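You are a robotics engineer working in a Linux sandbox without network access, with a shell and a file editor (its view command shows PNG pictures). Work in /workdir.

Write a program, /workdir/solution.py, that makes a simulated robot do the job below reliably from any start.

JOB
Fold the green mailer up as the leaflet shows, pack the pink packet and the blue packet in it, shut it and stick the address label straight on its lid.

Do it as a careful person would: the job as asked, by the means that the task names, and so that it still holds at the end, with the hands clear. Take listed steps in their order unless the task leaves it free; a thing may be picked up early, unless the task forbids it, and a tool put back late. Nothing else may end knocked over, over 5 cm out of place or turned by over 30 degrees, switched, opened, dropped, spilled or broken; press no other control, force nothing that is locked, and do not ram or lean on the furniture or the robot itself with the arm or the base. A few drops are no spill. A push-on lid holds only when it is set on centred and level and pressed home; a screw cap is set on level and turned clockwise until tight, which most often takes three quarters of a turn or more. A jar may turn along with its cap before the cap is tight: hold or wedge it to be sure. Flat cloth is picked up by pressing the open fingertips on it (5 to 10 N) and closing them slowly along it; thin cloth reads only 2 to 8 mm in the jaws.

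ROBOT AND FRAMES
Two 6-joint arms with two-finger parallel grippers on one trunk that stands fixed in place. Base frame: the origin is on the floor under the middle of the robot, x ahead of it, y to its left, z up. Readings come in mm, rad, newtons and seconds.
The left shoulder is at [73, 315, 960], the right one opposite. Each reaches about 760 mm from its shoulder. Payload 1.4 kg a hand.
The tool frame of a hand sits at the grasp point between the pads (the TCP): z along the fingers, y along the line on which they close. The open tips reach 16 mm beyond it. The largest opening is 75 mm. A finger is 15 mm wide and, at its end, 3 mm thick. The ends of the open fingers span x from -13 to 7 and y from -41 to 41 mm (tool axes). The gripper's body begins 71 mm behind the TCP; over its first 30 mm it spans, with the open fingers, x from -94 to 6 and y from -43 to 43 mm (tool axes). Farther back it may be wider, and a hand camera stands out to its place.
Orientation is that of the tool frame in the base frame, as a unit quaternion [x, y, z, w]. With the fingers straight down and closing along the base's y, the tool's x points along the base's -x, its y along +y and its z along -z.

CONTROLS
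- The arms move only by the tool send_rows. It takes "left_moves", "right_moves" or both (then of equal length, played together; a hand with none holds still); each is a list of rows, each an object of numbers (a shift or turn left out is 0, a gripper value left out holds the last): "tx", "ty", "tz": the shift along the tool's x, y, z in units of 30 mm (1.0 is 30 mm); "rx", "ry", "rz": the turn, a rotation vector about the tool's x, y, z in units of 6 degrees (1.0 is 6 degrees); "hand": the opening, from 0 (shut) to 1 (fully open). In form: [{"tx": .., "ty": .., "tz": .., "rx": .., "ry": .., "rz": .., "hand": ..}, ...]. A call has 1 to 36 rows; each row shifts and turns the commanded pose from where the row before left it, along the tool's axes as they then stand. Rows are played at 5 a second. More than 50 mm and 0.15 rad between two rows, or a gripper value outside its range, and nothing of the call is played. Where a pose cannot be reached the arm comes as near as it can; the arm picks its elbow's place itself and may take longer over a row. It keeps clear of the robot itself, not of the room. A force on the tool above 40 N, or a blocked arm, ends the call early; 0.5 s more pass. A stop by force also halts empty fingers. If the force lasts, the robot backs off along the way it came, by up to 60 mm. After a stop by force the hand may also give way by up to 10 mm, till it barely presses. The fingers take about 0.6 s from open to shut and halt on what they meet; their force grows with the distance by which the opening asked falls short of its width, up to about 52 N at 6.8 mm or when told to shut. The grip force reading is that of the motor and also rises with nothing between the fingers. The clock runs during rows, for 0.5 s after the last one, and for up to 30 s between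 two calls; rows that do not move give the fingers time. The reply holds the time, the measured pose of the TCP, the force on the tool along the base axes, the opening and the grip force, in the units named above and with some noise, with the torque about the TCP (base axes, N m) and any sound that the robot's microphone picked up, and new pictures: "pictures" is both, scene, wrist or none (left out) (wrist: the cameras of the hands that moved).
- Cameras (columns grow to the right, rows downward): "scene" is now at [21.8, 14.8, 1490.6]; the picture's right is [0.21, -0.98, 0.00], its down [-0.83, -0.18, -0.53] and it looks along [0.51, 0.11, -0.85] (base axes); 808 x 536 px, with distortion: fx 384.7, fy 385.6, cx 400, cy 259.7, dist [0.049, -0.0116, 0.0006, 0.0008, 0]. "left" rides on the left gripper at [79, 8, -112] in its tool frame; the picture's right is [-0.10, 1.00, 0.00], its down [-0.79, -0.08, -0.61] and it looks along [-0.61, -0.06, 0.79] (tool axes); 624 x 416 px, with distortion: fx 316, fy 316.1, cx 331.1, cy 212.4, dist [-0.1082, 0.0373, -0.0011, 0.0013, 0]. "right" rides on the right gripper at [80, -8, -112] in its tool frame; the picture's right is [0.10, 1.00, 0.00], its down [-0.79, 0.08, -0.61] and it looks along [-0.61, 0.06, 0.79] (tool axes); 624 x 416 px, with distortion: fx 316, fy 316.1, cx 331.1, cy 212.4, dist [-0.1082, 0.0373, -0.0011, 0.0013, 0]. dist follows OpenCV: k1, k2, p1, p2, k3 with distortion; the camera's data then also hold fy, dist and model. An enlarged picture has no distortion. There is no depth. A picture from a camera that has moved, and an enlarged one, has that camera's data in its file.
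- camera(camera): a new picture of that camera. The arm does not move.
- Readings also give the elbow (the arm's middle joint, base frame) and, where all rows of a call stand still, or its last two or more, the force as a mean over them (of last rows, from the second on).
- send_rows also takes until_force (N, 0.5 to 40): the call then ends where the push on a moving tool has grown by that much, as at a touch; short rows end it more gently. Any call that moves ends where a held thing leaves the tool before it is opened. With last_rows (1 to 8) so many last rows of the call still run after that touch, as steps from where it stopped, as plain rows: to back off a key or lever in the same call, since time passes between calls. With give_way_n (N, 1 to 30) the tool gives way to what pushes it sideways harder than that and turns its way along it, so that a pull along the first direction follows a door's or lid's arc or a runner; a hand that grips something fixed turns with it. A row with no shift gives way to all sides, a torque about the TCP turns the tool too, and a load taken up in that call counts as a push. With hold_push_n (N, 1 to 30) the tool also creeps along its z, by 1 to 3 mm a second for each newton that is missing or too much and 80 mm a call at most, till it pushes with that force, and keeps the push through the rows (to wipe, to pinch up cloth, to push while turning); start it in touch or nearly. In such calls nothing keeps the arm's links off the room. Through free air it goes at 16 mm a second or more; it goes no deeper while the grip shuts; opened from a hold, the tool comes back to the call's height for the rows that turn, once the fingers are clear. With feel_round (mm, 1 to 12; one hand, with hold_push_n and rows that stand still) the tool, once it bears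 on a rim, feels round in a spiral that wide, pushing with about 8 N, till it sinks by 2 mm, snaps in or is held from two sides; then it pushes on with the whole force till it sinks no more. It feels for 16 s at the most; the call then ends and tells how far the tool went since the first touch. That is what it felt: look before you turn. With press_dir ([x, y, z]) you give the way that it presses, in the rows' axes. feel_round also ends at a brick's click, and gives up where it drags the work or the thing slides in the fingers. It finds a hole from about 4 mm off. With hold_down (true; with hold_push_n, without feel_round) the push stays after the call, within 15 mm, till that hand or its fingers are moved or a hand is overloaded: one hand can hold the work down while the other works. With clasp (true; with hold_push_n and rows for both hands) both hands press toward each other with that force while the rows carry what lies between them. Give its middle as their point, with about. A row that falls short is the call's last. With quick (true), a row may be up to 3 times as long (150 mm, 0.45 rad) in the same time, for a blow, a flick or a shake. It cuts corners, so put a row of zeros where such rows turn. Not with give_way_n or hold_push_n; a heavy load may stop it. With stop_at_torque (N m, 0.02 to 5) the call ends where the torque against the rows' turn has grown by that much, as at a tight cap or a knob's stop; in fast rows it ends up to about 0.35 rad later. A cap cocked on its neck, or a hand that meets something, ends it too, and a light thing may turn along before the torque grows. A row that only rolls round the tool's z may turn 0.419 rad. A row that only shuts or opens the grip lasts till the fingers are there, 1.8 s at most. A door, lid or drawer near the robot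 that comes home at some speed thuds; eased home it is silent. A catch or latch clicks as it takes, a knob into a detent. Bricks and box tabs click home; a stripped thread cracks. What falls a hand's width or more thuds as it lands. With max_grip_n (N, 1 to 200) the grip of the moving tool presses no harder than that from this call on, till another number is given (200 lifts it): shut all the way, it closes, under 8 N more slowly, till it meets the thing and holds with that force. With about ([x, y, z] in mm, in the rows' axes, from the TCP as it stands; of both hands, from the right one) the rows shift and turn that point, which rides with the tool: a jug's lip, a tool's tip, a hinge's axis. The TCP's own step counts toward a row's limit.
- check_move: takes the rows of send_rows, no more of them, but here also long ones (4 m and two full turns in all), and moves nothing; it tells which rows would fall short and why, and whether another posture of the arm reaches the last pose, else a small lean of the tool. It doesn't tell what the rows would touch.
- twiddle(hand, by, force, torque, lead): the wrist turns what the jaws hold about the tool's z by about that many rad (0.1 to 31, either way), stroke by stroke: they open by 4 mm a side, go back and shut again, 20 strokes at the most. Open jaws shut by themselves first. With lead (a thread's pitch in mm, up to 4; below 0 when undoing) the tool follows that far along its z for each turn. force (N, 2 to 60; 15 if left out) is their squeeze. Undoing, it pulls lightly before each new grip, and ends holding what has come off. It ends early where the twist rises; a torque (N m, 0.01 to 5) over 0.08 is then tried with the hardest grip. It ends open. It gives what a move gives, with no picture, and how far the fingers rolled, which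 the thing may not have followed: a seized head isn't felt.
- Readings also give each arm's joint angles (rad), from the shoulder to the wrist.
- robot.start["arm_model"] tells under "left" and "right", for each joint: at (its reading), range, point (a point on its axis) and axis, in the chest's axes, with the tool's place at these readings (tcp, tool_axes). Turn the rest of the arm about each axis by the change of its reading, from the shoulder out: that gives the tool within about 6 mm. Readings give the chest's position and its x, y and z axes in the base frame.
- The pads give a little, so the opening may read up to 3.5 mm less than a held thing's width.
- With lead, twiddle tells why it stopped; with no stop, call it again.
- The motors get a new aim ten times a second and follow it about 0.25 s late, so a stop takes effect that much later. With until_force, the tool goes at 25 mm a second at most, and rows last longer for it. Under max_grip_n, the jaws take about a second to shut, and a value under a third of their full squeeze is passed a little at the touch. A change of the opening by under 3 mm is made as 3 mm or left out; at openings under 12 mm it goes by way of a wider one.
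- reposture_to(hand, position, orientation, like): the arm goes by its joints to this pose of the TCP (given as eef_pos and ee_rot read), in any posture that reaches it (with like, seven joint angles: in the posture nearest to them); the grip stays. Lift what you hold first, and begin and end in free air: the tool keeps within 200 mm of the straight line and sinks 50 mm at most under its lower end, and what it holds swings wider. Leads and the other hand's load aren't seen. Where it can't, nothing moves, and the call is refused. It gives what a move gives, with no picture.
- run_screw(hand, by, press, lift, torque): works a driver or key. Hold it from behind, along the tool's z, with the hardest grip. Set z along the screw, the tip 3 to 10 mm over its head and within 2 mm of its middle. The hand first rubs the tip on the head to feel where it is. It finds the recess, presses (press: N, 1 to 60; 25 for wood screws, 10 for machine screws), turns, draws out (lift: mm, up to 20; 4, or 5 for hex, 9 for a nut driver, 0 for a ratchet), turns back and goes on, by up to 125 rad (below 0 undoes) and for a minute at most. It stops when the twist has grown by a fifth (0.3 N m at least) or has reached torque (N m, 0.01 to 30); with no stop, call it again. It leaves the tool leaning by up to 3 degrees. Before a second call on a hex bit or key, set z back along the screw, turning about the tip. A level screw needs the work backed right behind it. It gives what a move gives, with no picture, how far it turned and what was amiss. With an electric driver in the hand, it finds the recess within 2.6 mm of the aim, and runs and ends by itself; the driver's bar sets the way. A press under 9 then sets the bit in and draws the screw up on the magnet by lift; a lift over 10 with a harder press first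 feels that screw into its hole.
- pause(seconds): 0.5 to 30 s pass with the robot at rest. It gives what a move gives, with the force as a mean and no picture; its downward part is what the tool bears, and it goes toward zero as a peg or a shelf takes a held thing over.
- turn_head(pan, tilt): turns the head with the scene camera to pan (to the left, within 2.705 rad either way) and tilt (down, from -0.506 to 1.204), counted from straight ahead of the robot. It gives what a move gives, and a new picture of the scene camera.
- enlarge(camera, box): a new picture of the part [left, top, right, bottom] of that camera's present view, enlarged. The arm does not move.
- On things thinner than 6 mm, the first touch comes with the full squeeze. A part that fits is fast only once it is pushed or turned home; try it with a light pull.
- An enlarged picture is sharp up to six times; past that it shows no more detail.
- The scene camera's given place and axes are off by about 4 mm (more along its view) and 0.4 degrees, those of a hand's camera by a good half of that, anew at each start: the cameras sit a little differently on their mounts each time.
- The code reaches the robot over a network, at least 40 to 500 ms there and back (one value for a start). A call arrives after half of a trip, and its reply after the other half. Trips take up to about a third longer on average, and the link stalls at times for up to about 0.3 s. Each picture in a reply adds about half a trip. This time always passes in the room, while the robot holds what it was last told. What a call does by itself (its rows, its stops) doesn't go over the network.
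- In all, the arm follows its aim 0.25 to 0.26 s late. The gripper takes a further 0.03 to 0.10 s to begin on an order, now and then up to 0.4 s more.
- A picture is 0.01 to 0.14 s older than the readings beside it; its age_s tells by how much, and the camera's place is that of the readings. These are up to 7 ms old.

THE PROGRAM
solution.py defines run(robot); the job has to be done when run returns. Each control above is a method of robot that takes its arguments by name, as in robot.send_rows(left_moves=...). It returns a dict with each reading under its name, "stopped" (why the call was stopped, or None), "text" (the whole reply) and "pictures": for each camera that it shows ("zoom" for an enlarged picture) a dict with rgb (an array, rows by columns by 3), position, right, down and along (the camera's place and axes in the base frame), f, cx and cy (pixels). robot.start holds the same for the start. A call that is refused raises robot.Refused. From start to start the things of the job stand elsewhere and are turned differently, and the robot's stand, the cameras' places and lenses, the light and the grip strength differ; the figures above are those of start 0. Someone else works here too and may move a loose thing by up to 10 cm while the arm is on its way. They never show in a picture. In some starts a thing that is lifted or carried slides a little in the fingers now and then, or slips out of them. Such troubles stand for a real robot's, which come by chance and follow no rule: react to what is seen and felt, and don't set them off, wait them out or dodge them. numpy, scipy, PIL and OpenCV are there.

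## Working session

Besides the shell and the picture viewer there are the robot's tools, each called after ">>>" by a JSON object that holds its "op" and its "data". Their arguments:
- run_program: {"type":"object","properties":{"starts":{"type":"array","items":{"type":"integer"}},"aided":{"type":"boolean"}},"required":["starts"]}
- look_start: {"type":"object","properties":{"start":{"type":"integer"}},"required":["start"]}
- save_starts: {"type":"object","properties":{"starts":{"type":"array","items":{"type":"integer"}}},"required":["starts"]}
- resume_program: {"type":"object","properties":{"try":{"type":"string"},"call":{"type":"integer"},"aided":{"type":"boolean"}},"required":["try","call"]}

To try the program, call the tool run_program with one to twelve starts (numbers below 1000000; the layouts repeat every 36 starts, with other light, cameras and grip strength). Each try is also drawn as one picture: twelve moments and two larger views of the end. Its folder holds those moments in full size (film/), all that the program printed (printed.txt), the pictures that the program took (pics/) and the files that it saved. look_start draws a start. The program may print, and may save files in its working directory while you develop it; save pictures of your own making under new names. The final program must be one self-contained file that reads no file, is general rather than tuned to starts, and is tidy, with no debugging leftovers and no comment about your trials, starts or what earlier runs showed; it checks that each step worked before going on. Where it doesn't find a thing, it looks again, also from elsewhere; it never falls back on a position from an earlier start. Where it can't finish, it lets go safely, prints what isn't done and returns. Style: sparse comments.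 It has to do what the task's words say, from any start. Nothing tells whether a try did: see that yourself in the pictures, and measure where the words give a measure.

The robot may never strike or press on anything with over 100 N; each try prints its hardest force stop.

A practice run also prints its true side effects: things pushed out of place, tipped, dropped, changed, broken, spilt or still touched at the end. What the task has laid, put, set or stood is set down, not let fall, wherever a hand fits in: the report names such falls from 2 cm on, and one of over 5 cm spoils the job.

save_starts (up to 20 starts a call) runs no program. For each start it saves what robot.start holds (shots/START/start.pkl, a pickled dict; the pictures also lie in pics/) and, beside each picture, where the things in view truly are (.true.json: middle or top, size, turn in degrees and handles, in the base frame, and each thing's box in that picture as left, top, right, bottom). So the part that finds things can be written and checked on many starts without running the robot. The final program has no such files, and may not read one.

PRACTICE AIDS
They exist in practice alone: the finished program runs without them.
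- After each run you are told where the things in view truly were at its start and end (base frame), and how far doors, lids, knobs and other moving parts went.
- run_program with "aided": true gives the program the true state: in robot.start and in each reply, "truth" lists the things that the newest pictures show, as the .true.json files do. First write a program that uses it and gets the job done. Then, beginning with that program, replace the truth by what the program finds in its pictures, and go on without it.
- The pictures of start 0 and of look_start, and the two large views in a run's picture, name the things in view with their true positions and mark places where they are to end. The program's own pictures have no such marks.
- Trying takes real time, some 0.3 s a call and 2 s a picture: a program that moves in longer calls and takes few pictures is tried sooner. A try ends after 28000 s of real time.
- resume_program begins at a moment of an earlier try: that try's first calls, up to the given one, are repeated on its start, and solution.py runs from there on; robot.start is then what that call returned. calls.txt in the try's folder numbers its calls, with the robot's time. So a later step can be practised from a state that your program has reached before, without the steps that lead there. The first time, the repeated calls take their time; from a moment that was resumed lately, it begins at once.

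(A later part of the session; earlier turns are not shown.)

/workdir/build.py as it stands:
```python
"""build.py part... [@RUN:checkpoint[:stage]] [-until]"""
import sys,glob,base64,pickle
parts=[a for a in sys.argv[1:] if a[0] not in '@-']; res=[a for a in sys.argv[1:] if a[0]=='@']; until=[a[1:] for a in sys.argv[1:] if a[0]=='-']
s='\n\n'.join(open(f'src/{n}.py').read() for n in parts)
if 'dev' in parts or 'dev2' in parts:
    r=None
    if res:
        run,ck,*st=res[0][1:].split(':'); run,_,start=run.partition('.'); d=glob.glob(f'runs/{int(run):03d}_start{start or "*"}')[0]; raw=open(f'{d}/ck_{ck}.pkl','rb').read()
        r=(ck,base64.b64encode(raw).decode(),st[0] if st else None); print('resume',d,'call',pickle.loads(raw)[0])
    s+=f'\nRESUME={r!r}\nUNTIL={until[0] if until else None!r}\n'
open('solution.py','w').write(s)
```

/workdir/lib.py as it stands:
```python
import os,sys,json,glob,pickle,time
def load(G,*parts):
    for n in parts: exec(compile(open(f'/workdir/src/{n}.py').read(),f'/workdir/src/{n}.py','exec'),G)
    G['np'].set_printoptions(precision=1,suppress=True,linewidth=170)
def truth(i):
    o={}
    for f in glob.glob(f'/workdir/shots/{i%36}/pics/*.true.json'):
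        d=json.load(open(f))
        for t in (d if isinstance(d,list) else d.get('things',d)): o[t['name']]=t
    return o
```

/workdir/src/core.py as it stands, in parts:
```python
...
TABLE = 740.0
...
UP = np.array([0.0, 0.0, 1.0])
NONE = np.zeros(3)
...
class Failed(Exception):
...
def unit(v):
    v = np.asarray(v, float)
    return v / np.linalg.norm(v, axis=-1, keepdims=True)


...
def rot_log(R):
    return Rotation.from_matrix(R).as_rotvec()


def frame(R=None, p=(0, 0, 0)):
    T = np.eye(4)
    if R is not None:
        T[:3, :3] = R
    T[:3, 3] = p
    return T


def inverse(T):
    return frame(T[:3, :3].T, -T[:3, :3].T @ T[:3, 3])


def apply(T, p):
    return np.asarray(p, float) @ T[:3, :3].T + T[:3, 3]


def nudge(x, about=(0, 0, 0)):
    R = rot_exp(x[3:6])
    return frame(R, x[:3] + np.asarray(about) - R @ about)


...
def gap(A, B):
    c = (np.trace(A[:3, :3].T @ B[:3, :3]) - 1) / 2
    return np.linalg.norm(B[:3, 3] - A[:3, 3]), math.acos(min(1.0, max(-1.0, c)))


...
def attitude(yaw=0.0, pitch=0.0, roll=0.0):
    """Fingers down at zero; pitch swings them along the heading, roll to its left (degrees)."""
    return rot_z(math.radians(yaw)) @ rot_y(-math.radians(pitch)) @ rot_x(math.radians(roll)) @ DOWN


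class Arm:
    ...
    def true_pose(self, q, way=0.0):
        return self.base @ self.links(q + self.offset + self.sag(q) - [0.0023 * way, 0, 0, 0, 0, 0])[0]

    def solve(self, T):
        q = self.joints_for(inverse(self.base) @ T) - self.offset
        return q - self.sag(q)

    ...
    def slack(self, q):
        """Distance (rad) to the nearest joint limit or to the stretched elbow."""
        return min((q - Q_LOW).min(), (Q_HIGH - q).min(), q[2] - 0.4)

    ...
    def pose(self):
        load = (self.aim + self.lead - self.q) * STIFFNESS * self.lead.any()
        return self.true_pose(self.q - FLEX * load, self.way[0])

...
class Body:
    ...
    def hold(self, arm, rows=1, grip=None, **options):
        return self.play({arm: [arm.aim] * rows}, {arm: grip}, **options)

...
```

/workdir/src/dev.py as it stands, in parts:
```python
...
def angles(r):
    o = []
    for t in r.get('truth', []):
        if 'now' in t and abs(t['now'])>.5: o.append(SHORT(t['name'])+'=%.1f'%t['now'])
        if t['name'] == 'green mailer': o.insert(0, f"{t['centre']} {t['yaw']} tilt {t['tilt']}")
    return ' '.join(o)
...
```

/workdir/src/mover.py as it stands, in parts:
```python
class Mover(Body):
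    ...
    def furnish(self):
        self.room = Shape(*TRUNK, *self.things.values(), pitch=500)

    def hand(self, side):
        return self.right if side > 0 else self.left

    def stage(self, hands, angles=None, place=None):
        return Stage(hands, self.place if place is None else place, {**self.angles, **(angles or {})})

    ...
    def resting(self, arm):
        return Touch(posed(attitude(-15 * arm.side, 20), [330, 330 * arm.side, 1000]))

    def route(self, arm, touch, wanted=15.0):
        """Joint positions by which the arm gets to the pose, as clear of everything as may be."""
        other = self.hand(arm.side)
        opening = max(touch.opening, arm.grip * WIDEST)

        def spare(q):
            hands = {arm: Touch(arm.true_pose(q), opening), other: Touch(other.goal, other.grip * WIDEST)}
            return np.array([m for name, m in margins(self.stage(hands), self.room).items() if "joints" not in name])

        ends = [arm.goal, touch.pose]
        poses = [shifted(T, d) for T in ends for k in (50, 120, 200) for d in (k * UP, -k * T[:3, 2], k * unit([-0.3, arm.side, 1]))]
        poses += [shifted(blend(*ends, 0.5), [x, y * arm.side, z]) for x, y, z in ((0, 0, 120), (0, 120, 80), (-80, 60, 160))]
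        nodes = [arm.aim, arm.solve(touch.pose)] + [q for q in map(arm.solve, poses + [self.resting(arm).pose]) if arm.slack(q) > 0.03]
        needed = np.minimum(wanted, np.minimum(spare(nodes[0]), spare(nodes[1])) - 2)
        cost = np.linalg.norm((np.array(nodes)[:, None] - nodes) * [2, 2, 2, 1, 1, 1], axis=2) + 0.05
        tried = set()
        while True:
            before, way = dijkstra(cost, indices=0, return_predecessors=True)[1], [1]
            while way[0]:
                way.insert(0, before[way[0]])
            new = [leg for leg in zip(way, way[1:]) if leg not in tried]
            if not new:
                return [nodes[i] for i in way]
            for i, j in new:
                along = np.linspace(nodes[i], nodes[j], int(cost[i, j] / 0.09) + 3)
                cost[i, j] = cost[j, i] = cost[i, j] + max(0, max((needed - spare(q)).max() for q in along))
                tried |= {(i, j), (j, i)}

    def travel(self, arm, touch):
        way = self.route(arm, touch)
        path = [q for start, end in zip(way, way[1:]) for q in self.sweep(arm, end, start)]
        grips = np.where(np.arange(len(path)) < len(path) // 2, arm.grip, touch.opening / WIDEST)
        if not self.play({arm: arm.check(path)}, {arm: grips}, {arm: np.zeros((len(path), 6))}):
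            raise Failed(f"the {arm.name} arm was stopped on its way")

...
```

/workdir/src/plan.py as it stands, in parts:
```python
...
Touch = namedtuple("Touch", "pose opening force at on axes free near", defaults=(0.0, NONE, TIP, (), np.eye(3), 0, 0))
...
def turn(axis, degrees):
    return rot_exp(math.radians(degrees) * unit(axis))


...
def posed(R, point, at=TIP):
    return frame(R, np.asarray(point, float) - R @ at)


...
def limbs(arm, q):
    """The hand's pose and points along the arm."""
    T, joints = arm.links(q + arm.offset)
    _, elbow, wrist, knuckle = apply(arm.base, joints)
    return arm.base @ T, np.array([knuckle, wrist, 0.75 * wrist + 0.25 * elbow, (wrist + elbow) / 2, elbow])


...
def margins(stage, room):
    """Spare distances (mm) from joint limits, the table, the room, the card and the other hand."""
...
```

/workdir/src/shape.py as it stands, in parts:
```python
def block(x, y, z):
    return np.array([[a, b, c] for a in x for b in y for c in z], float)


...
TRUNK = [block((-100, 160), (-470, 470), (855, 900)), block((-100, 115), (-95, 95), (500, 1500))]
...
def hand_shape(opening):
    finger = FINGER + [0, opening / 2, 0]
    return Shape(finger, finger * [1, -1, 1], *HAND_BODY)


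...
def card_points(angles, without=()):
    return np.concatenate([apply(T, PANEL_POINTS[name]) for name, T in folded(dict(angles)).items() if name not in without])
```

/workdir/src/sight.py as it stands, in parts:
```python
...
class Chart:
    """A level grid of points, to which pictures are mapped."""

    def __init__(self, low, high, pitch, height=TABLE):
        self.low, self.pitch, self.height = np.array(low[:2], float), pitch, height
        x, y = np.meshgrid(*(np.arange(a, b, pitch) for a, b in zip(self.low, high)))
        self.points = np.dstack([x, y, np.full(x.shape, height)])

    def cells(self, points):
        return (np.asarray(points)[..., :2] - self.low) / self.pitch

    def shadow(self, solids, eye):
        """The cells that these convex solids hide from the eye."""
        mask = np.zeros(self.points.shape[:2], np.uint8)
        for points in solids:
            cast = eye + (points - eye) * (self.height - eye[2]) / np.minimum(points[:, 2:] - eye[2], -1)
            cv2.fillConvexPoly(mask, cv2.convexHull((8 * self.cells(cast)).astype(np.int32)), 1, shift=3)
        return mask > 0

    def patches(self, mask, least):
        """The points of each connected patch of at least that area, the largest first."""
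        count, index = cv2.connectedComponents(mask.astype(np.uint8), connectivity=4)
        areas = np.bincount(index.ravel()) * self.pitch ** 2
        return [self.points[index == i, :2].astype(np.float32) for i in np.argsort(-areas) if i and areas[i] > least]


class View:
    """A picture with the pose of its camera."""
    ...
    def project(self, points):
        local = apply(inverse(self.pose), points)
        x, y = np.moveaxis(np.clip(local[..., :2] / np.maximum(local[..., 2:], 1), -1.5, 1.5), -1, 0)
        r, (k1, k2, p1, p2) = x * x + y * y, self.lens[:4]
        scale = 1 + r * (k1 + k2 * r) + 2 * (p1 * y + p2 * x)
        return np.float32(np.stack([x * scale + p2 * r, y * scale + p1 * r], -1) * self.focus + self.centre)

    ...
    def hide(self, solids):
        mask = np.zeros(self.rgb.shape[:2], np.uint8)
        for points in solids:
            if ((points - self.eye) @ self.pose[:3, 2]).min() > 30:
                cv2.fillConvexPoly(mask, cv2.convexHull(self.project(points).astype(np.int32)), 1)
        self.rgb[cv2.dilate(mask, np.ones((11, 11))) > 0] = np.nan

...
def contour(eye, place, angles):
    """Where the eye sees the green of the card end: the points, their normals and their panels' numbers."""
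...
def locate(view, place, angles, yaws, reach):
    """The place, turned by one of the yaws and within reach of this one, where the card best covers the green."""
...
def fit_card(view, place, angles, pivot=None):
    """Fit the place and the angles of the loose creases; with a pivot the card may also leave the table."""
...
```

View /workdir/tmp/a.png

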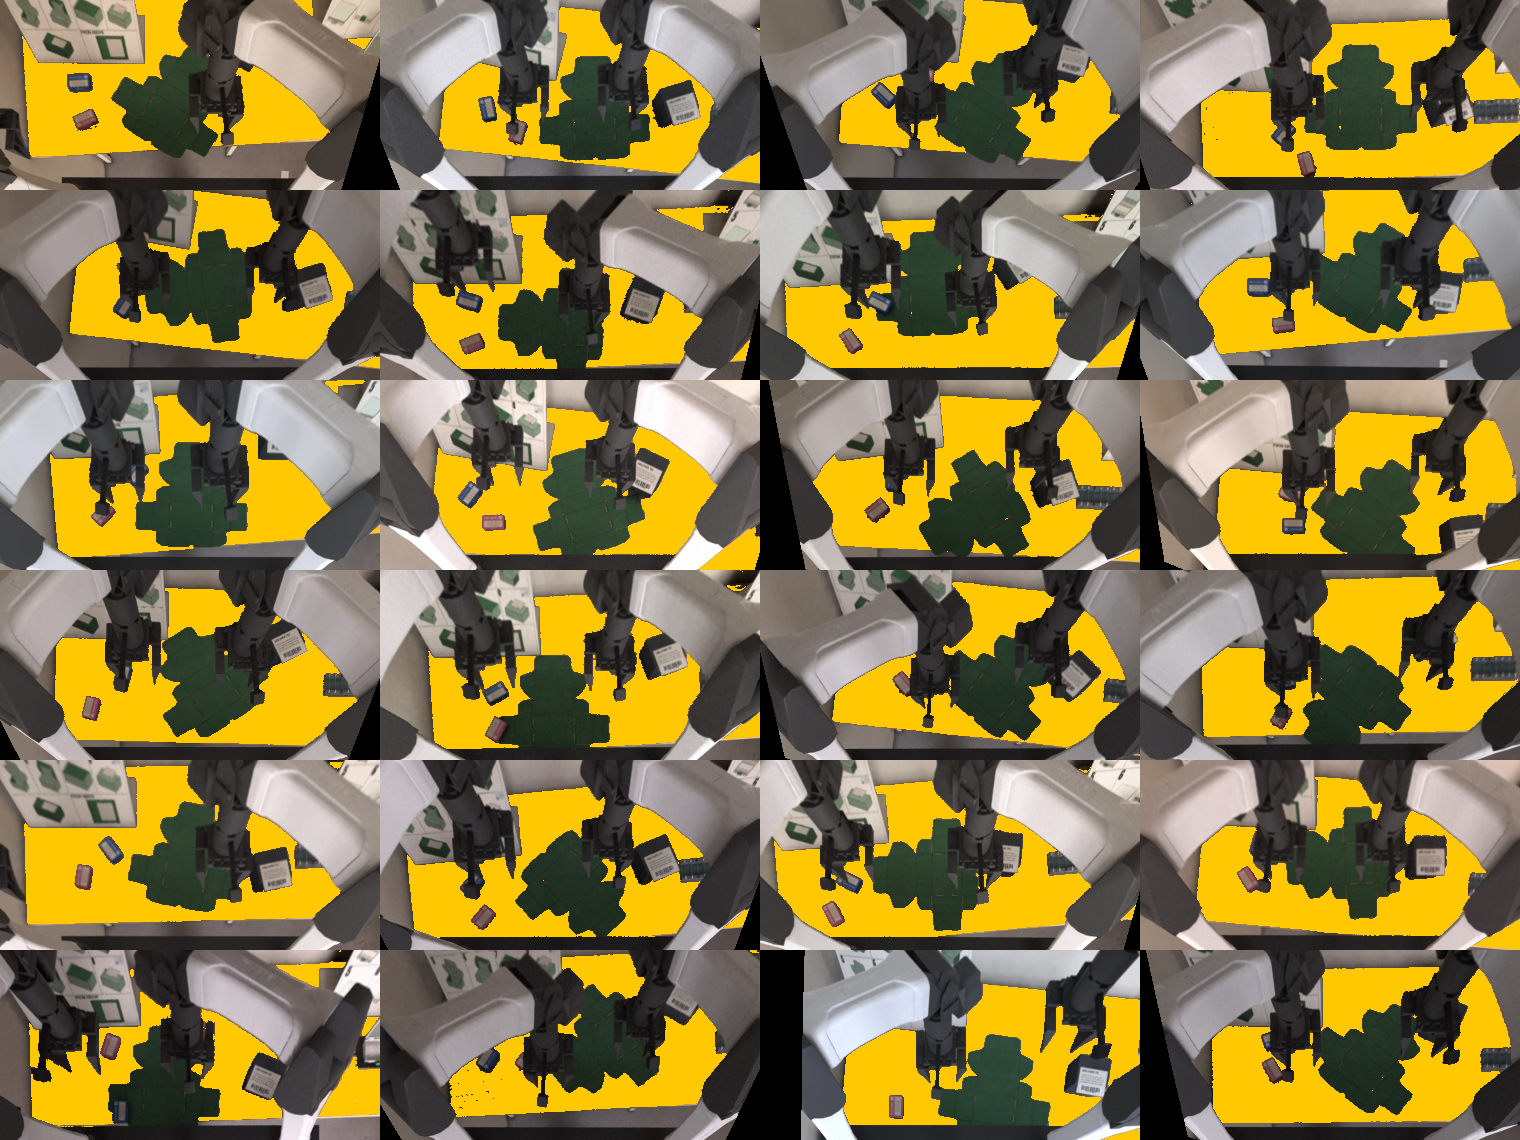

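```bash
cd /workdir && cat > src/survey.py <<'E'
AREA = (140, -720), (860, 720)
# How far off an arm's joints, its base and its camera may be, then the head camera (mm and rad).
ARM_ERRORS = np.repeat([0.02, 0.07, 6, 0.02, 2, 0.005], 3)
HEAD_ERRORS = np.repeat([5, 0.007], 3)
Sighting = namedtuple("Sighting", "arm q way assumed place pivot weight")


class Surveyor(Mover):
    """Finds the things on the table, and the errors of the arms and cameras."""

    def __init__(self, robot):
        super().__init__(robot)
        self.sight, self.sightings, self.errors = np.eye(4), [], np.zeros(42)
        self.wide = View(robot.turn_head(pan=0, tilt=1.0)["pictures"]["scene"], self.sight)

    def view(self, low, high, top=80):
        """An enlarged picture of that part of the table, without the robot."""
        corners = self.wide.project(block(*zip(low[:2], high[:2]), (TABLE, TABLE + top)))
        box = np.clip([corners.min(0), corners.max(0)], 0, self.wide.rgb.shape[1::-1])
        view = View(self.robot.enlarge(camera="scene", box=box.astype(int).ravel().tolist())["pictures"]["zoom"], self.sight)
        view.hide(self.robot_solids())
        return view

    def robot_solids(self):
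        solids, cube = TRUNK[:1], block(*[(-34, 34)] * 3)
        for arm in self.arms:
            joints = limbs(arm, arm.q)[1]
            solids += [apply(arm.pose, solid) for solid in hand_shape(4 * round(arm.opening / 4)).solids]
            solids += [np.r_[cube + p, cube + q] for p, q in zip(joints, joints[1:])]
        return solids

    def rest(self, *arms):
        for arm in arms or self.arms:
            if gap(arm.goal, self.resting(arm).pose)[0] > 5:
                self.travel(arm, self.resting(arm))

    def viewpoints(self, arm, count):
        """Widely differing poses from which the hand's camera sees much of the blank."""
        random, found = np.random.default_rng(len(self.sightings)), []
        eye, along = np.array([79, 8 * arm.side, -112]), unit([-0.5, -0.06 * arm.side, 0.87])
        for _ in range(4000):
            R = attitude(*random.uniform([-150, -35, -75], [150, 60, 75]))
            ray = R @ along
            target = apply(self.place, [0, 55, 0]) + [*random.uniform(-60, 60, 2), 0]
            touch = Touch(posed(R, target - ray * random.uniform(230, 330), eye))
            if ray[2] < -0.5 and touch.pose[2, 3] > TABLE + 85 and arm.slack(arm.solve(touch.pose)) > 0.15:
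                spare = margins(self.stage({arm: touch, self.hand(arm.side): self.resting(self.hand(arm.side))}), self.room)
                if all(m > (15 if "joints" in name else 35) for name, m in spare.items() if not name.startswith("card")):
                    found.append((arm.solve(touch.pose), touch))
            if len(found) > 12 * count:
                break
        chosen = found[:1]
        while len(chosen) < min(count, len(found)):
            chosen.append(max(found, key=lambda f: min(np.linalg.norm(f[0] - q) for q, _ in chosen)))
        while chosen:
            yield chosen.pop(np.argmin([np.abs(q - arm.aim).max() for q, _ in chosen]))[1]

    def sighting(self, view, arm=None):
        pivot = (arm.pose if arm else self.place)[:3, 3]
        fit = fit_card(view, locate(view, self.place, self.angles, (-8, -4, 0, 4, 8), 80), self.angles, pivot)
        self.noted("sighting", view, fit)
        if fit.agreed < 100 + 4 * fit.missed:
            return []
        spread = np.linalg.inv(fit.information) + np.diag(np.repeat([0.6, 0.002] if arm else [0.3, 0.0005], 3) ** 2)
        return [Sighting(arm, arm and arm.q, arm and arm.way[0], arm.pose @ arm.mount if arm else self.sight,
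                         fit.place, pivot, np.linalg.inv(np.linalg.cholesky(spread)))]

    def calibrate(self, count):
        """Look at the flat blank with every camera, and find the errors that make all the sightings agree."""
        self.rest()
        group = self.sighting(self.view_mailer())
        for arm in self.arms:
            for touch in self.viewpoints(arm, count):
                self.travel(arm, touch, 35)
                self.hold(arm, pictures="wrist")
                view = View(self.reply["pictures"][arm.name], arm.pose @ arm.mount @ inverse(arm.read))
                view.hide(self.robot_solids())
                group += self.sighting(view, arm)
            self.rest(arm)
        self.sightings.append((self.place, group))
        self.adjust()

    def adjust(self):
        def misfit(x):
            errors = x[:42] * np.r_[ARM_ERRORS, ARM_ERRORS, HEAD_ERRORS]
            for arm, e in zip(self.arms, (errors[:18], errors[18:36])):
                arm.offset, arm.base, arm.mount = e[:6], nudge(e[6:12], arm.shoulder), nudge(e[12:], [79, 0, -112])
            self.sight, out = nudge(errors[36:], self.wide.eye), [x]
            for (place, group), (dx, dy, yaw) in zip(self.sightings, x[42:].reshape(-1, 3)):
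                self.place = place @ frame(turn(UP, 5 * yaw), [50 * dx, 50 * dy, 0])
                for s in group:
                    camera = s.arm.true_pose(s.q, s.way) @ s.arm.mount if s.arm else self.sight
                    off = s.assumed @ inverse(camera) @ self.place @ inverse(s.place)
                    out.append(s.weight @ np.r_[apply(off, s.pivot) - s.pivot, rot_log(off[:3, :3])])
            return np.concatenate(out)

        if any(sum(s.arm is arm for _, group in self.sightings for s in group) < (6 if arm else 1) for arm in (*self.arms, None)):
            raise Failed("the cameras do not see enough of the blank")
        self.errors = least_squares(misfit, np.r_[self.errors, NONE], loss="soft_l1", f_scale=3, max_nfev=8, ftol=1e-3).x
        self.noted("adjusted", misfit(self.errors))

    def view_mailer(self):
        card = apply(self.place, card_points(tuple(self.angles.items())))
        return self.view(card.min(0) - 50, card.max(0) + 50, card[:, 2].max() - TABLE)
E
python3 - <<'E'
s=open('/workdir/src/mover.py').read()
s=s.replace("[330, 330 * arm.side, 1000]","[290, 390 * arm.side, 1040]").replace('''    def travel(self, arm, touch):
        way = self.route(arm, touch)''','''    def travel(self, arm, touch, clearance=15.0):
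        way = self.route(arm, touch, clearance)''').replace("def route(self, arm, touch, wanted=15.0)","def route(self, arm, touch, wanted)")
open('/workdir/src/mover.py','w').write(s)
E
cat > src/h1.py <<'E'
import pickle,time
np.set_printoptions(precision=1, suppress=True, linewidth=170)
LOG=open('log.txt','w')
def log(*a): print(*a,file=LOG,flush=True)
N=[0]
def noted(b,what,*a):
    if what=='sighting':
        v,F=a; im=np.nan_to_num(v.rgb)[:,:,::-1].astype(np.uint8).copy()
        for p in v.project(contour(v.eye,F.place,F.angles)[0]): cv2.circle(im,tuple(int(round(k)) for k in p),1,(0,0,255))
        cv2.imwrite('s%03d.jpg'%N[0],im); N[0]+=1; d=gap(F.place,b.place); log('sight t',b.reply.get('t'),F.agreed,F.missed,'%.1f %.1f'%(d[0],np.degrees(d[1])))
    else: r=a[0][len(b.errors):].reshape(-1,6); log('adjusted',b.errors,'\nrms',np.sqrt((r**2).mean(1)),b.place[:3,3])
Surveyor.noted=noted
def run(robot):
    b=Surveyor(robot); b.rest(); v=b.view(*AREA)
    b.place=fit_card(v,locate(v,frame(None,[450,-55,740]),b.angles,range(0,360,6),260),b.angles).place
    b.things={'leaflet':np.array([[x+d*100,y,740+d*300] for x in(540,800) for y in(30,560) for d in(0,1)],float),'feeder':block((200,700),(-600,-150),(740,815))}; b.furnish()
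    b.view((140,-650),(760,-100)); b.view((180,0),(720,520))
    b.calibrate(10)
    log(b.reply['t'])
    pickle.dump((b.sight,b.errors,[(P,[(s.arm and s.arm.name,*s[1:]) for s in g]) for P,g in b.sightings]),open('cal.pkl','wb'))
    robot.turn_head(pan=2.5,tilt=0)
E
python3 build.py core blank shape plan sight mover survey h1 && cat > tmp/v.py <<'E'
import sys; sys.path.insert(0,'/workdir')
from lib import *; load(globals(),'core','blank','shape','plan','sight','mover','survey')
class F:
    start=pickle.load(open('/workdir/shots/25/start.pkl','rb'))
    def turn_head(s,**k): return s.start
for i in (0,4,13,22,25):
    b=Surveyor(F()); t=truth(i)['green mailer']; b.place=frame(turn(UP,t['yaw']),[*t['centre'][:2],740])
    b.things={'leaflet':np.array([[x+d*100,y,740+d*300] for x in(540,800) for y in(30,560) for d in(0,1)],float),'feeder':block((200,700),(-600,-150),(740,815))}; b.furnish()
    for a in b.arms:
        t0=time.time(); Q=np.array([a.solve(t.pose) for t in b.viewpoints(a,10)]); print(i,a.name,len(Q),Q.min(0),Q.max(0),'%.1f'%(time.time()-t0), '%.2f'%a.slack(a.solve(b.resting(a).pose)))
E
python3 tmp/v.py
```

```text
0 left 10 [ 0.   0.1  1.1 -0.5  0.7 -1.8] [0.9 1.  2.8 1.3 2.4 1.5] 0.2 0.17
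0 right 10 [ 0.3  0.5  0.6 -0.5  0.8 -1.7] [0.9 1.2 2.3 1.3 1.8 1.9] 0.3 0.17
4 left 10 [ 0.1  0.3  0.6 -0.6  0.7 -1.9] [1.  1.1 2.4 1.3 2.1 1.8] 0.4 0.17
4 right 10 [ 0.1  0.1  0.6 -0.   1.1 -1.9] [0.9 1.1 2.4 1.3 2.4 1.9] 0.3 0.17
13 left 10 [ 0.1 -0.1  0.9  0.   0.7 -1.8] [1.  1.  2.5 1.4 2.  1.7] 0.3 0.17
13 right 10 [ 0.5  0.   1.1  0.3  0.8 -1.8] [1.  0.9 2.4 1.3 1.8 1.8] 0.5 0.17
22 left 10 [ 0.5  0.2  0.9 -0.2  0.6 -1.5] [1.  1.  2.4 1.3 1.6 1.9] 0.5 0.17
22 right 10 [-0.3 -0.4  1.3  0.5  0.9 -1.9] [0.8 0.7 2.6 1.4 1.9 1.9] 0.5 0.17
25 left 10 [ 0.1  0.2  1.1 -0.8  0.8 -1.9] [0.9 0.9 2.7 1.3 2.2 1.7] 0.3 0.17
25 right 10 [ 0.2  0.2  0.8 -0.1  1.1 -1.9] [0.9 1.1 2.3 1.3 1.8 1.9] 0.3 0.17
```

>>> {"op": "run_program", "data": {"starts": [4,5,9,10,11,13,15,20,22,25,27,31]}}

```text
start 4: the program ran to its end; ended at 130 s after 52 calls; force stops 0; side effects: none; picture: runs/074_start4/film.png
truly, at the start (base frame, mm): green mailer middle [508.0, -123.0, 742.0], turned 8.0 degrees; pink packet middle [577.0, 227.0, 749.0], turned -63.0 degrees; green mailer inside top [507.0, -119.0, 743.0], turned 8.0 degrees; blue packet middle [428.0, 245.0, 749.0], turned -33.0 degrees; address label middle [441.0, -462.0, 815.0], turned -72.0 degrees; green mailer left inner wall middle [320.0, -149.0, 742.0], turned to -0.0 degrees (shut 90.0, open 0.0); green mailer left wall top middle [354.0, -145.0, 742.0], turned to -0.0 degrees (shut 90.0, open 0.0); green mailer left front ear middle [410.0, -227.0, 742.0], turned to -0.0 degrees (shut 90.0, open 0.0); green mailer left lid wing middle [383.0, 41.0, 742.0], turned to -0.0 degrees (shut 90.0, open 0.0); green mailer left outer wall middle [389.0, -140.0, 742.0], turned to -0.0 degrees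 (shut 90.0, open 0.0); green mailer tuck flap middle [471.0, 139.0, 741.0], turned to 0.0 degrees (shut 90.0, open 0.0); green mailer left back ear middle [385.0, -50.0, 742.0], turned to -0.0 degrees (shut 90.0, open 0.0); green mailer lid middle [483.0, 55.0, 742.0], turned to -0.0 degrees (shut 90.0, open 0.0); green mailer front wall middle [520.0, -213.0, 742.0], turned to -0.0 degrees (shut 90.0, open 0.0); green mailer back wall middle [495.0, -33.0, 742.0], turned to -0.0 degrees (shut 90.0, open 0.0); label feeder middle [476.0, -450.0, 777.0], turned -72.0 degrees
truly, at the end (base frame, mm): green mailer middle [508.0, -123.0, 742.0], turned 8.0 degrees; pink packet middle [577.0, 227.0, 749.0], turned -63.0 degrees; green mailer inside top [507.0, -119.0, 743.0], turned 8.0 degrees; blue packet middle [428.0, 245.0, 749.0], turned -33.0 degrees; address label middle [441.0, -462.0, 815.0], turned -72.0 degrees; label feeder middle [476.0, -450.0, 777.0], turned -72.0 degrees; green mailer left front ear middle [410.0, -227.0, 742.0], turned to -0.0 degrees (shut 90.0, open 0.0); green mailer left inner wall middle [320.0, -149.0, 742.0], turned to -0.0 degrees (shut 90.0, open 0.0); green mailer left wall top middle [354.0, -145.0, 742.0], turned to -0.0 degrees (shut 90.0, open 0.0); green mailer left outer wall middle [389.0, -140.0, 742.0], turned to -0.0 degrees (shut 90.0, open 0.0); teal swab middle [442.0, -638.0, 755.0], turned -6.0 degrees; green mailer front wall middle [520.0, -213.0, 742.0], turned to -0.0 degrees (shut 90.0, open 0.0); teal swab middle [439.0, -662.0, 755.0], turned -6.0 degrees; green mailer tuck flap middle [471.0, 139.0, 741.0], turned to 0.0 degrees (shut 90.0, open 0.0); oil stained swab middle [436.0, -687.0, 755.0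], turned -6.0 degrees
truly, parts that move: green mailer left inner wall turns from 90 (shut) to 0 (open) degrees: -0 at the start, -0 to -0 on the way, -0 at the end; green mailer left wall top turns from 90 (shut) to 0 (open) degrees: -0 at the start, -0 to -0 on the way, -0 at the end; green mailer left front ear turns from 90 (shut) to 0 (open) degrees: -0 at the start, -0 to -0 on the way, -0 at the end; green mailer left lid wing turns from 90 (shut) to 0 (open) degrees: -0 at the start, -0 to -0 on the way, -0 at the end; green mailer left outer wall turns from 90 (shut) to 0 (open) degrees: -0 at the start, -0 to -0 on the way, -0 at the end; green mailer tuck flap turns from 90 (shut) to 0 (open) degrees: 0 at the start, 0 to 0 on the way, 0 at the end; green mailer left back ear turns from 90 (shut) to 0 (open) degrees: -0 at the start, -0 to -0 on the way, -0 at the end; green mailer lid turns from 90 (shut) to 0 (open) degrees: -0 at the start, -0 to -0 on the way, -0 at the end

start 5: the program ran to its end; ended at 127 s after 52 calls; force stops 0; side effects: none; picture: runs/074_start5/film.png
truly, at the start (base frame, mm): green mailer middle [364.0, -8.0, 742.0], turned -2.0 degrees; pink packet middle [286.0, 386.0, 749.0], turned 111.0 degrees; green mailer inside top [364.0, -4.0, 743.0], turned -2.0 degrees; blue packet middle [451.0, 397.0, 749.0], turned -107.0 degrees; address label middle [395.0, -253.0, 815.0], turned -109.0 degrees; green mailer left outer wall middle [244.0, -5.0, 742.0], turned to -0.0 degrees (shut 90.0, open 0.0); green mailer left wall top middle [209.0, -4.0, 742.0], turned to -0.0 degrees (shut 90.0, open 0.0); green mailer left front ear middle [250.0, -94.0, 742.0], turned to -0.0 degrees (shut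 90.0, open 0.0); green mailer left inner wall middle [175.0, -3.0, 741.0], turned to -0.0 degrees (shut 90.0, open 0.0); green mailer left back ear middle [255.0, 84.0, 742.0], turned to -0.0 degrees (shut 90.0, open 0.0); green mailer front wall middle [361.0, -99.0, 742.0], turned to -0.0 degrees (shut 90.0, open 0.0); green mailer tuck flap middle [372.0, 256.0, 742.0], turned to 0.0 degrees (shut 90.0, open 0.0); green mailer back wall middle [366.0, 82.0, 742.0], turned to -0.1 degrees (shut 90.0, open 0.0); green mailer lid middle [369.0, 171.0, 742.0], turned to 0.0 degrees (shut 90.0, open 0.0); green mailer left lid wing middle [269.0, 175.0, 742.0], turned to -0.0 degrees (shut 90.0, open 0.0); green mailer right lid wing middle [469.0, 169.0, 742.0], turned to -0.0 degrees (shut 90.0, open 0.0)
truly, at the end (base frame, mm): green mailer middle [364.0, -8.0, 742.0], turned -2.0 degrees; pink packet middle [286.0, 386.0, 749.0], turned 111.0 degrees; green mailer inside top [364.0, -4.0, 743.0], turned -2.0 degrees; blue packet middle [451.0, 397.0, 749.0], turned -107.0 degrees; address label middle [395.0, -253.0, 815.0], turned -109.0 degrees; label feeder middle [430.0, -265.0, 777.0], turned -109.0 degrees; teal swab middle [451.0, -461.0, 755.0], turned 2.0 degrees; green mailer tuck flap middle [372.0, 256.0, 742.0], turned to 0.0 degrees (shut 90.0, open 0.0); teal swab middle [452.0, -486.0, 755.0], turned 2.0 degrees; oil stained swab middle [453.0, -511.0, 755.0], turned 2.0 degrees; teal swab middle [454.0, -536.0, 755.0], turned 2.0 degrees; green mailer left lid wing middle [269.0, 175.0, 742.0], turned to -0.0 degrees (shut 90.0, open 0.0); swab rest middle [454.0, -536.0, 747.0], turned -88.0 degrees; teal swab middle [456.0, -561.0, 755.0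], turned 2.0 degrees; green mailer lid middle [369.0, 171.0, 742.0], turned to 0.0 degrees (shut 90.0, open 0.0); teal swab middle [457.0, -586.0, 755.0], turned 2.0 degrees
truly, parts that move: green mailer left outer wall turns from 90 (shut) to 0 (open) degrees: -0 at the start, -0 to -0 on the way, -0 at the end; green mailer left wall top turns from 90 (shut) to 0 (open) degrees: -0 at the start, -0 to -0 on the way, -0 at the end; green mailer left front ear turns from 90 (shut) to 0 (open) degrees: -0 at the start, -0 to -0 on the way, -0 at the end; green mailer left inner wall turns from 90 (shut) to 0 (open) degrees: -0 at the start, -0 to -0 on the way, -0 at the end; green mailer left back ear turns from 90 (shut) to 0 (open) degrees: -0 at the start, -0 to -0 on the way, -0 at the end; green mailer front wall turns from 90 (shut) to 0 (open) degrees: -0 at the start, -0 to -0 on the way, -0 at the end; green mailer tuck flap turns from 90 (shut) to 0 (open) degrees: 0 at the start, 0 to 0 on the way, 0 at the end; green mailer back wall turns from 90 (shut) to 0 (open) degrees: -0.1 at the start, -0.1 to -0.1 on the way, -0.1 at the end

start 9: the program ran to its end; ended at 110 s after 51 calls; force stops 0; side effects: none; picture: runs/074_start9/film.png
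truly, at the start (base frame, mm): green mailer middle [321.0, -78.0, 741.0], turned -73.0 degrees; pink packet middle [318.0, 300.0, 749.0], turned -88.0 degrees; green mailer inside top [325.0, -77.0, 743.0], turned -73.0 degrees; blue packet middle [428.0, 393.0, 749.0], turned -37.0 degrees; address label middle [453.0, -270.0, 815.0], turned -115.0 degrees; green mailer front wall middle [235.0, -104.0, 741.0], turned to 0.0 degrees (shut 90.0, open 0.0); green mailer right outer wall middle [356.0, -193.0, 741.0], turned to -0.0 degrees (shut 90.0, open 0.0); green mailer back wall middle [408.0, -51.0, 741.0], turned to -0.0 degrees (shut 90.0, open 0.0); green mailer left inner wall middle [266.0, 103.0, 741.0], turned to 0.0 degrees (shut 90.0, open 0.0); green mailer right front ear middle [268.0, -210.0, 741.0], turned to -0.0 degrees (shut 90.0, open 0.0); green mailer left back ear middle [374.0, 55.0, 741.0], turned to 0.0 degrees (shut 90.0, open 0.0); green mailer left outer wall middle [286.0, 37.0, 741.0], turned to -0.0 degrees (shut 90.0, open 0.0); green mailer right wall top middle [366.0, -226.0, 741.0], turned to 0.0 degrees (shut 90.0, open 0.0); green mailer right back ear middle [439.0, -158.0, 741.0], turned to 0.0 degrees (shut 90.0, open 0.0); green mailer left wall top middle [276.0, 70.0, 741.0], turned to 0.0 degrees (shut 90.0, open 0.0); green mailer left front ear middle [203.0, 2.0, 741.0], turned to -0.0 degrees (shut 90.0, open 0.0)
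truly, at the end (base frame, mm): green mailer middle [321.0, -78.0, 741.0], turned -73.0 degrees; pink packet middle [318.0, 300.0, 749.0], turned -88.0 degrees; green mailer inside top [325.0, -77.0, 743.0], turned -73.0 degrees; blue packet middle [428.0, 393.0, 749.0], turned -37.0 degrees; address label middle [453.0, -270.0, 815.0], turned -115.0 degrees; teal swab middle [339.0, -533.0, 755.0], turned -6.0 degrees; teal swab middle [337.0, -558.0, 755.0], turned -6.0 degrees; green mailer right inner wall middle [376.0, -259.0, 741.0], turned to 0.0 degrees (shut 90.0, open 0.0); oil stained swab middle [334.0, -583.0, 755.0], turned -6.0 degrees; label feeder middle [486.0, -286.0, 777.0], turned -115.0 degrees; green mailer right front ear middle [268.0, -210.0, 741.0], turned to -0.0 degrees (shut 90.0, open 0.0); green mailer right wall top middle [366.0, -226.0, 741.0], turned to 0.0 degrees (shut 90.0, open 0.0); teal swab middle [331.0, -608.0, 755.0], turned -6.0 degrees; swab rest middle [331.0, -608.0, 747.0], turned -96.0 degrees; green mailer right outer wall middle [356.0, -193.0, 741.0], turned to -0.0 degrees (shut 90.0, open 0.0); teal swab middle [323.0, -682.0, 755.0], turned -6.0 degrees
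truly, parts that move: green mailer front wall turns from 90 (shut) to 0 (open) degrees: 0 at the start, 0 to 0 on the way, 0 at the end; green mailer right outer wall turns from 90 (shut) to 0 (open) degrees: -0 at the start, -0 to -0 on the way, -0 at the end; green mailer back wall turns from 90 (shut) to 0 (open) degrees: -0 at the start, -0 to -0 on the way, -0 at the end; green mailer left inner wall turns from 90 (shut) to 0 (open) degrees: 0 at the start, 0 to 0 on the way, 0 at the end; green mailer right front ear turns from 90 (shut) to 0 (open) degrees: -0 at the start, -0 to -0 on the way, -0 at the end; green mailer left back ear turns from 90 (shut) to 0 (open) degrees: 0 at the start, 0 to 0 on the way, 0 at the end; green mailer left outer wall turns from 90 (shut) to 0 (open) degrees: -0 at the start, -0 to -0 on the way, -0 at the end; green mailer right wall top turns from 90 (shut) to 0 (open) degrees: 0 at the start, 0 to 0 on the way, 0 at the end

start 10: the program ran to its end; ended at 140 s after 53 calls; force stops 0; side effects: none; picture: runs/074_start10/film.png
truly, at the start (base frame, mm): green mailer middle [396.0, -167.0, 742.0], turned 30.0 degrees; pink packet middle [372.0, 278.0, 749.0], turned -53.0 degrees; green mailer inside top [394.0, -164.0, 743.0], turned 30.0 degrees; blue packet middle [493.0, 213.0, 749.0], turned -2.0 degrees; address label middle [415.0, -412.0, 815.0], turned -71.0 degrees; green mailer tuck flap middle [265.0, 62.0, 741.0], turned to 0.0 degrees (shut 90.0, open 0.0); green mailer right lid wing middle [394.0, 39.0, 742.0], turned to -0.0 degrees (shut 90.0, open 0.0); green mailer lid middle [307.0, -12.0, 742.0], turned to -0.0 degrees (shut 90.0, open 0.0); green mailer left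 outer wall middle [292.0, -227.0, 742.0], turned to -0.0 degrees (shut 90.0, open 0.0); green mailer left wall top middle [262.0, -244.0, 742.0], turned to -0.0 degrees (shut 90.0, open 0.0); green mailer left front ear middle [344.0, -300.0, 742.0], turned to -0.0 degrees (shut 90.0, open 0.0); green mailer left back ear middle [256.0, -145.0, 742.0], turned to -0.0 degrees (shut 90.0, open 0.0); green mailer left inner wall middle [232.0, -261.0, 742.0], turned to -0.0 degrees (shut 90.0, open 0.0); green mailer front wall middle [441.0, -246.0, 742.0], turned to -0.0 degrees (shut 90.0, open 0.0); green mailer back wall middle [351.0, -89.0, 742.0], turned to -0.0 degrees (shut 90.0, open 0.0); green mailer right back ear middle [448.0, -35.0, 742.0], turned to -0.0 degrees (shut 90.0, open 0.0)
truly, at the end (base frame, mm): green mailer middle [396.0, -167.0, 742.0], turned 30.0 degrees; pink packet middle [372.0, 278.0, 749.0], turned -53.0 degrees; green mailer inside top [394.0, -164.0, 743.0], turned 30.0 degrees; blue packet middle [493.0, 213.0, 749.0], turned -2.0 degrees; address label middle [415.0, -412.0, 815.0], turned -71.0 degrees; label feeder middle [450.0, -400.0, 777.0], turned -71.0 degrees; green mailer left front ear middle [344.0, -300.0, 742.0], turned to -0.0 degrees (shut 90.0, open 0.0); green mailer left inner wall middle [232.0, -261.0, 742.0], turned to -0.0 degrees (shut 90.0, open 0.0); green mailer left wall top middle [262.0, -244.0, 742.0], turned to -0.0 degrees (shut 90.0, open 0.0); teal swab middle [424.0, -524.0, 755.0], turned -3.0 degrees; green mailer left outer wall middle [292.0, -227.0, 742.0], turned to -0.0 degrees (shut 90.0, open 0.0); teal swab middle [423.0, -549.0, 755.0], turned -3.0 degrees; oil stained swab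 middle [421.0, -573.0, 755.0], turned -3.0 degrees; green mailer front wall middle [441.0, -246.0, 742.0], turned to -0.0 degrees (shut 90.0, open 0.0); teal swab middle [420.0, -598.0, 755.0], turned -3.0 degrees; swab rest middle [420.0, -598.0, 747.0], turned -93.0 degrees
truly, parts that move: green mailer tuck flap turns from 90 (shut) to 0 (open) degrees: 0 at the start, 0 to 0 on the way, 0 at the end; green mailer right lid wing turns from 90 (shut) to 0 (open) degrees: -0 at the start, -0 to -0 on the way, -0 at the end; green mailer lid turns from 90 (shut) to 0 (open) degrees: -0 at the start, -0 to -0 on the way, -0 at the end; green mailer left outer wall turns from 90 (shut) to 0 (open) degrees: -0 at the start, -0 to -0 on the way, -0 at the end; green mailer left wall top turns from 90 (shut) to 0 (open) degrees: -0 at the start, -0 to -0 on the way, -0 at the end; green mailer left front ear turns from 90 (shut) to 0 (open) degrees: -0 at the start, -0 to -0 on the way, -0 at the end; green mailer left back ear turns from 90 (shut) to 0 (open) degrees: -0 at the start, -0 to -0 on the way, -0 at the end; green mailer left inner wall turns from 90 (shut) to 0 (open) degrees: -0 at the start, -0 to -0 on the way, -0 at the end

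start 11: the program ran to its end; ended at 133 s after 50 calls; force stops 0; side effects: none; picture: runs/074_start11/film.png
truly, at the start (base frame, mm): green mailer middle [291.0, -127.0, 741.0], turned -124.0 degrees; pink packet middle [425.0, 162.0, 749.0], turned -113.0 degrees; green mailer inside top [294.0, -129.0, 743.0], turned -124.0 degrees; blue packet middle [298.0, 149.0, 749.0], turned 90.0 degrees; address label middle [215.0, -498.0, 815.0], turned -83.0 degrees; green mailer left front ear middle [279.0, 15.0, 741.0], turned to -0.0 degrees (shut 90.0, open 0.0); green mailer right back ear middle [302.0, -269.0, 741.0], turned to 0.0 degrees (shut 90.0, open 0.0); green mailer right outer wall middle [223.0, -226.0, 741.0], turned to -0.0 degrees (shut 90.0, open 0.0); green mailer right wall top middle [203.0, -255.0, 741.0], turned to 0.0 degrees (shut 90.0, open 0.0); green mailer left outer wall middle [358.0, -28.0, 741.0], turned to -0.0 degrees (shut 90.0, open 0.0); green mailer right lid wing middle [383.0, -311.0, 741.0], turned to 0.0 degrees (shut 90.0, open 0.0); green mailer left wall top middle [378.0, 1.0, 741.0], turned to 0.0 degrees (shut 90.0, open 0.0); green mailer back wall middle [366.0, -178.0, 741.0], turned to -0.0 degrees (shut 90.0, open 0.0); green mailer left inner wall middle [397.0, 29.0, 741.0], turned to 0.0 degrees (shut 90.0, open 0.0); green mailer right inner wall middle [184.0, -284.0, 741.0], turned to 0.0 degrees (shut 90.0, open 0.0); green mailer front wall middle [216.0, -76.0, 741.0], turned to 0.0 degrees (shut 90.0, open 0.0)
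truly, at the end (base frame, mm): green mailer middle [291.0, -127.0, 741.0], turned -124.0 degrees; pink packet middle [425.0, 162.0, 749.0], turned -113.0 degrees; green mailer inside top [294.0, -129.0, 743.0], turned -124.0 degrees; blue packet middle [298.0, 149.0, 749.0], turned 90.0 degrees; address label middle [215.0, -498.0, 815.0], turned -83.0 degrees; label feeder middle [252.0, -493.0, 777.0], turned -83.0 degrees; green mailer right back ear middle [302.0, -269.0, 741.0], turned to 0.0 degrees (shut 90.0, open 0.0); green mailer right lid wing middle [383.0, -311.0, 741.0], turned to 0.0 degrees (shut 90.0, open 0.0); green mailer right inner wall middle [184.0, -284.0, 741.0], turned to 0.0 degrees (shut 90.0, open 0.0); green mailer right wall top middle [203.0, -255.0, 741.0], turned to 0.0 degrees (shut 90.0, open 0.0); green mailer right outer wall middle [223.0, -226.0, 741.0], turned to -0.0 degrees (shut 90.0, open 0.0); green mailer lid middle [439.0, -228.0, 741.0], turned to -0.0 degrees (shut 90.0, open 0.0); green mailer back wall middle [366.0, -178.0, 741.0], turned to -0.0 degrees (shut 90.0, open 0.0); green mailer tuck flap middle [509.0, -276.0, 741.0], turned to -0.0 degrees (shut 90.0, open 0.0); mailer leaflet middle [611.0, 203.0, 873.0], turned -95.0 degrees; green mailer front wall middle [216.0, -76.0, 741.0], turned to 0.0 degrees (shut 90.0, open 0.0)
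truly, parts that move: green mailer left front ear turns from 90 (shut) to 0 (open) degrees: -0 at the start, -0 to -0 on the way, -0 at the end; green mailer right back ear turns from 90 (shut) to 0 (open) degrees: 0 at the start, 0 to 0 on the way, 0 at the end; green mailer right outer wall turns from 90 (shut) to 0 (open) degrees: -0 at the start, -0 to -0 on the way, -0 at the end; green mailer right wall top turns from 90 (shut) to 0 (open) degrees: 0 at the start, 0 to 0 on the way, 0 at the end; green mailer left outer wall turns from 90 (shut) to 0 (open) degrees: -0 at the start, -0 to -0 on the way, -0 at the end; green mailer right lid wing turns from 90 (shut) to 0 (open) degrees: 0 at the start, 0 to 0 on the way, 0 at the end; green mailer left wall top turns from 90 (shut) to 0 (open) degrees: 0 at the start, 0 to 0 on the way, 0 at the end; green mailer back wall turns from 90 (shut) to 0 (open) degrees: -0 at the start, -0 to -0 on the way, -0 at the end

start 13: the program crashed; ended at 108 s after 50 calls; force stops 0; side effects: none; picture: runs/074_start13/film.png
truly, at the start (base frame, mm): green mailer middle [262.0, 51.0, 741.0], turned -90.0 degrees; pink packet middle [260.0, 275.0, 752.0], turned 151.0 degrees; green mailer inside top [266.0, 51.0, 743.0], turned -90.0 degrees; blue packet middle [402.0, 276.0, 749.0], turned -61.0 degrees; address label middle [490.0, -376.0, 815.0], turned -70.0 degrees; green mailer right wall top middle [263.0, -104.0, 741.0], turned to 0.0 degrees (shut 90.0, open 0.0); green mailer right inner wall middle [263.0, -139.0, 741.0], turned to 0.0 degrees (shut 90.0, open 0.0); green mailer right back ear middle [352.0, -60.0, 741.0], turned to 0.0 degrees (shut 90.0, open 0.0); green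 mailer right outer wall middle [263.0, -69.0, 741.0], turned to 0.0 degrees (shut 90.0, open 0.0); green mailer right lid wing middle [443.0, -49.0, 741.0], turned to 0.0 degrees (shut 90.0, open 0.0); green mailer right front ear middle [174.0, -61.0, 741.0], turned to -0.0 degrees (shut 90.0, open 0.0); green mailer back wall middle [353.0, 51.0, 741.0], turned to -0.0 degrees (shut 90.0, open 0.0); green mailer left outer wall middle [261.0, 171.0, 742.0], turned to 0.0 degrees (shut 90.0, open 0.0); green mailer left wall top middle [261.0, 205.0, 742.0], turned to -0.0 degrees (shut 90.0, open 0.0); green mailer left back ear middle [351.0, 162.0, 741.0], turned to 0.0 degrees (shut 90.0, open 0.0); green mailer left inner wall middle [261.0, 240.0, 741.0], turned to -0.0 degrees (shut 90.0, open 0.0)
truly, at the end (base frame, mm): green mailer middle [262.0, 51.0, 741.0], turned -90.0 degrees; pink packet middle [260.0, 275.0, 752.0], turned 151.0 degrees; green mailer inside top [266.0, 51.0, 743.0], turned -90.0 degrees; blue packet middle [402.0, 276.0, 749.0], turned -61.0 degrees; address label middle [490.0, -376.0, 815.0], turned -70.0 degrees; green mailer left inner wall middle [261.0, 240.0, 741.0], turned to -0.0 degrees (shut 90.0, open 0.0); green mailer left wall top middle [261.0, 205.0, 742.0], turned to -0.0 degrees (shut 90.0, open 0.0); label feeder middle [525.0, -363.0, 777.0], turned -70.0 degrees; teal swab middle [455.0, -546.0, 755.0], turned 3.0 degrees; green mailer left outer wall middle [261.0, 171.0, 742.0], turned to 0.0 degrees (shut 90.0, open 0.0); teal swab middle [457.0, -571.0, 755.0], turned 3.0 degrees; green mailer left back ear middle [351.0, 162.0, 741.0], turned to 0.0 degrees (shut 90.0, open 0.0); green mailer right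 inner wall middle [263.0, -139.0, 741.0], turned to 0.0 degrees (shut 90.0, open 0.0); green mailer left front ear middle [172.0, 161.0, 741.0], turned to -0.0 degrees (shut 90.0, open 0.0); oil stained swab middle [458.0, -596.0, 755.0], turned 3.0 degrees; teal swab middle [460.0, -621.0, 755.0], turned 3.0 degrees
truly, parts that move: green mailer right wall top turns from 90 (shut) to 0 (open) degrees: 0 at the start, 0 to 0 on the way, 0 at the end; green mailer right inner wall turns from 90 (shut) to 0 (open) degrees: 0 at the start, 0 to 0 on the way, 0 at the end; green mailer right back ear turns from 90 (shut) to 0 (open) degrees: 0 at the start, 0 to 0 on the way, 0 at the end; green mailer right outer wall turns from 90 (shut) to 0 (open) degrees: 0 at the start, 0 to 0 on the way, 0 at the end; green mailer right lid wing turns from 90 (shut) to 0 (open) degrees: 0 at the start, 0 to 0 on the way, 0 at the end; green mailer right front ear turns from 90 (shut) to 0 (open) degrees: -0 at the start, -0 to -0 on the way, -0 at the end; green mailer back wall turns from 90 (shut) to 0 (open) degrees: -0 at the start, -0 to -0 on the way, -0 at the end; green mailer left outer wall turns from 90 (shut) to 0 (open) degrees: 0 at the start, 0 to 0 on the way, 0 at the end
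Traceback (most recent call last):
  File "solution.py", line 1084, in run
    b.calibrate(10)
    ~~~~~~~~~~~^^^^
  File "solution.py", line 1041, in calibrate
    self.adjust()
    ~~~~~~~~~~~^^
  File "solution.py", line 1058, in adjust
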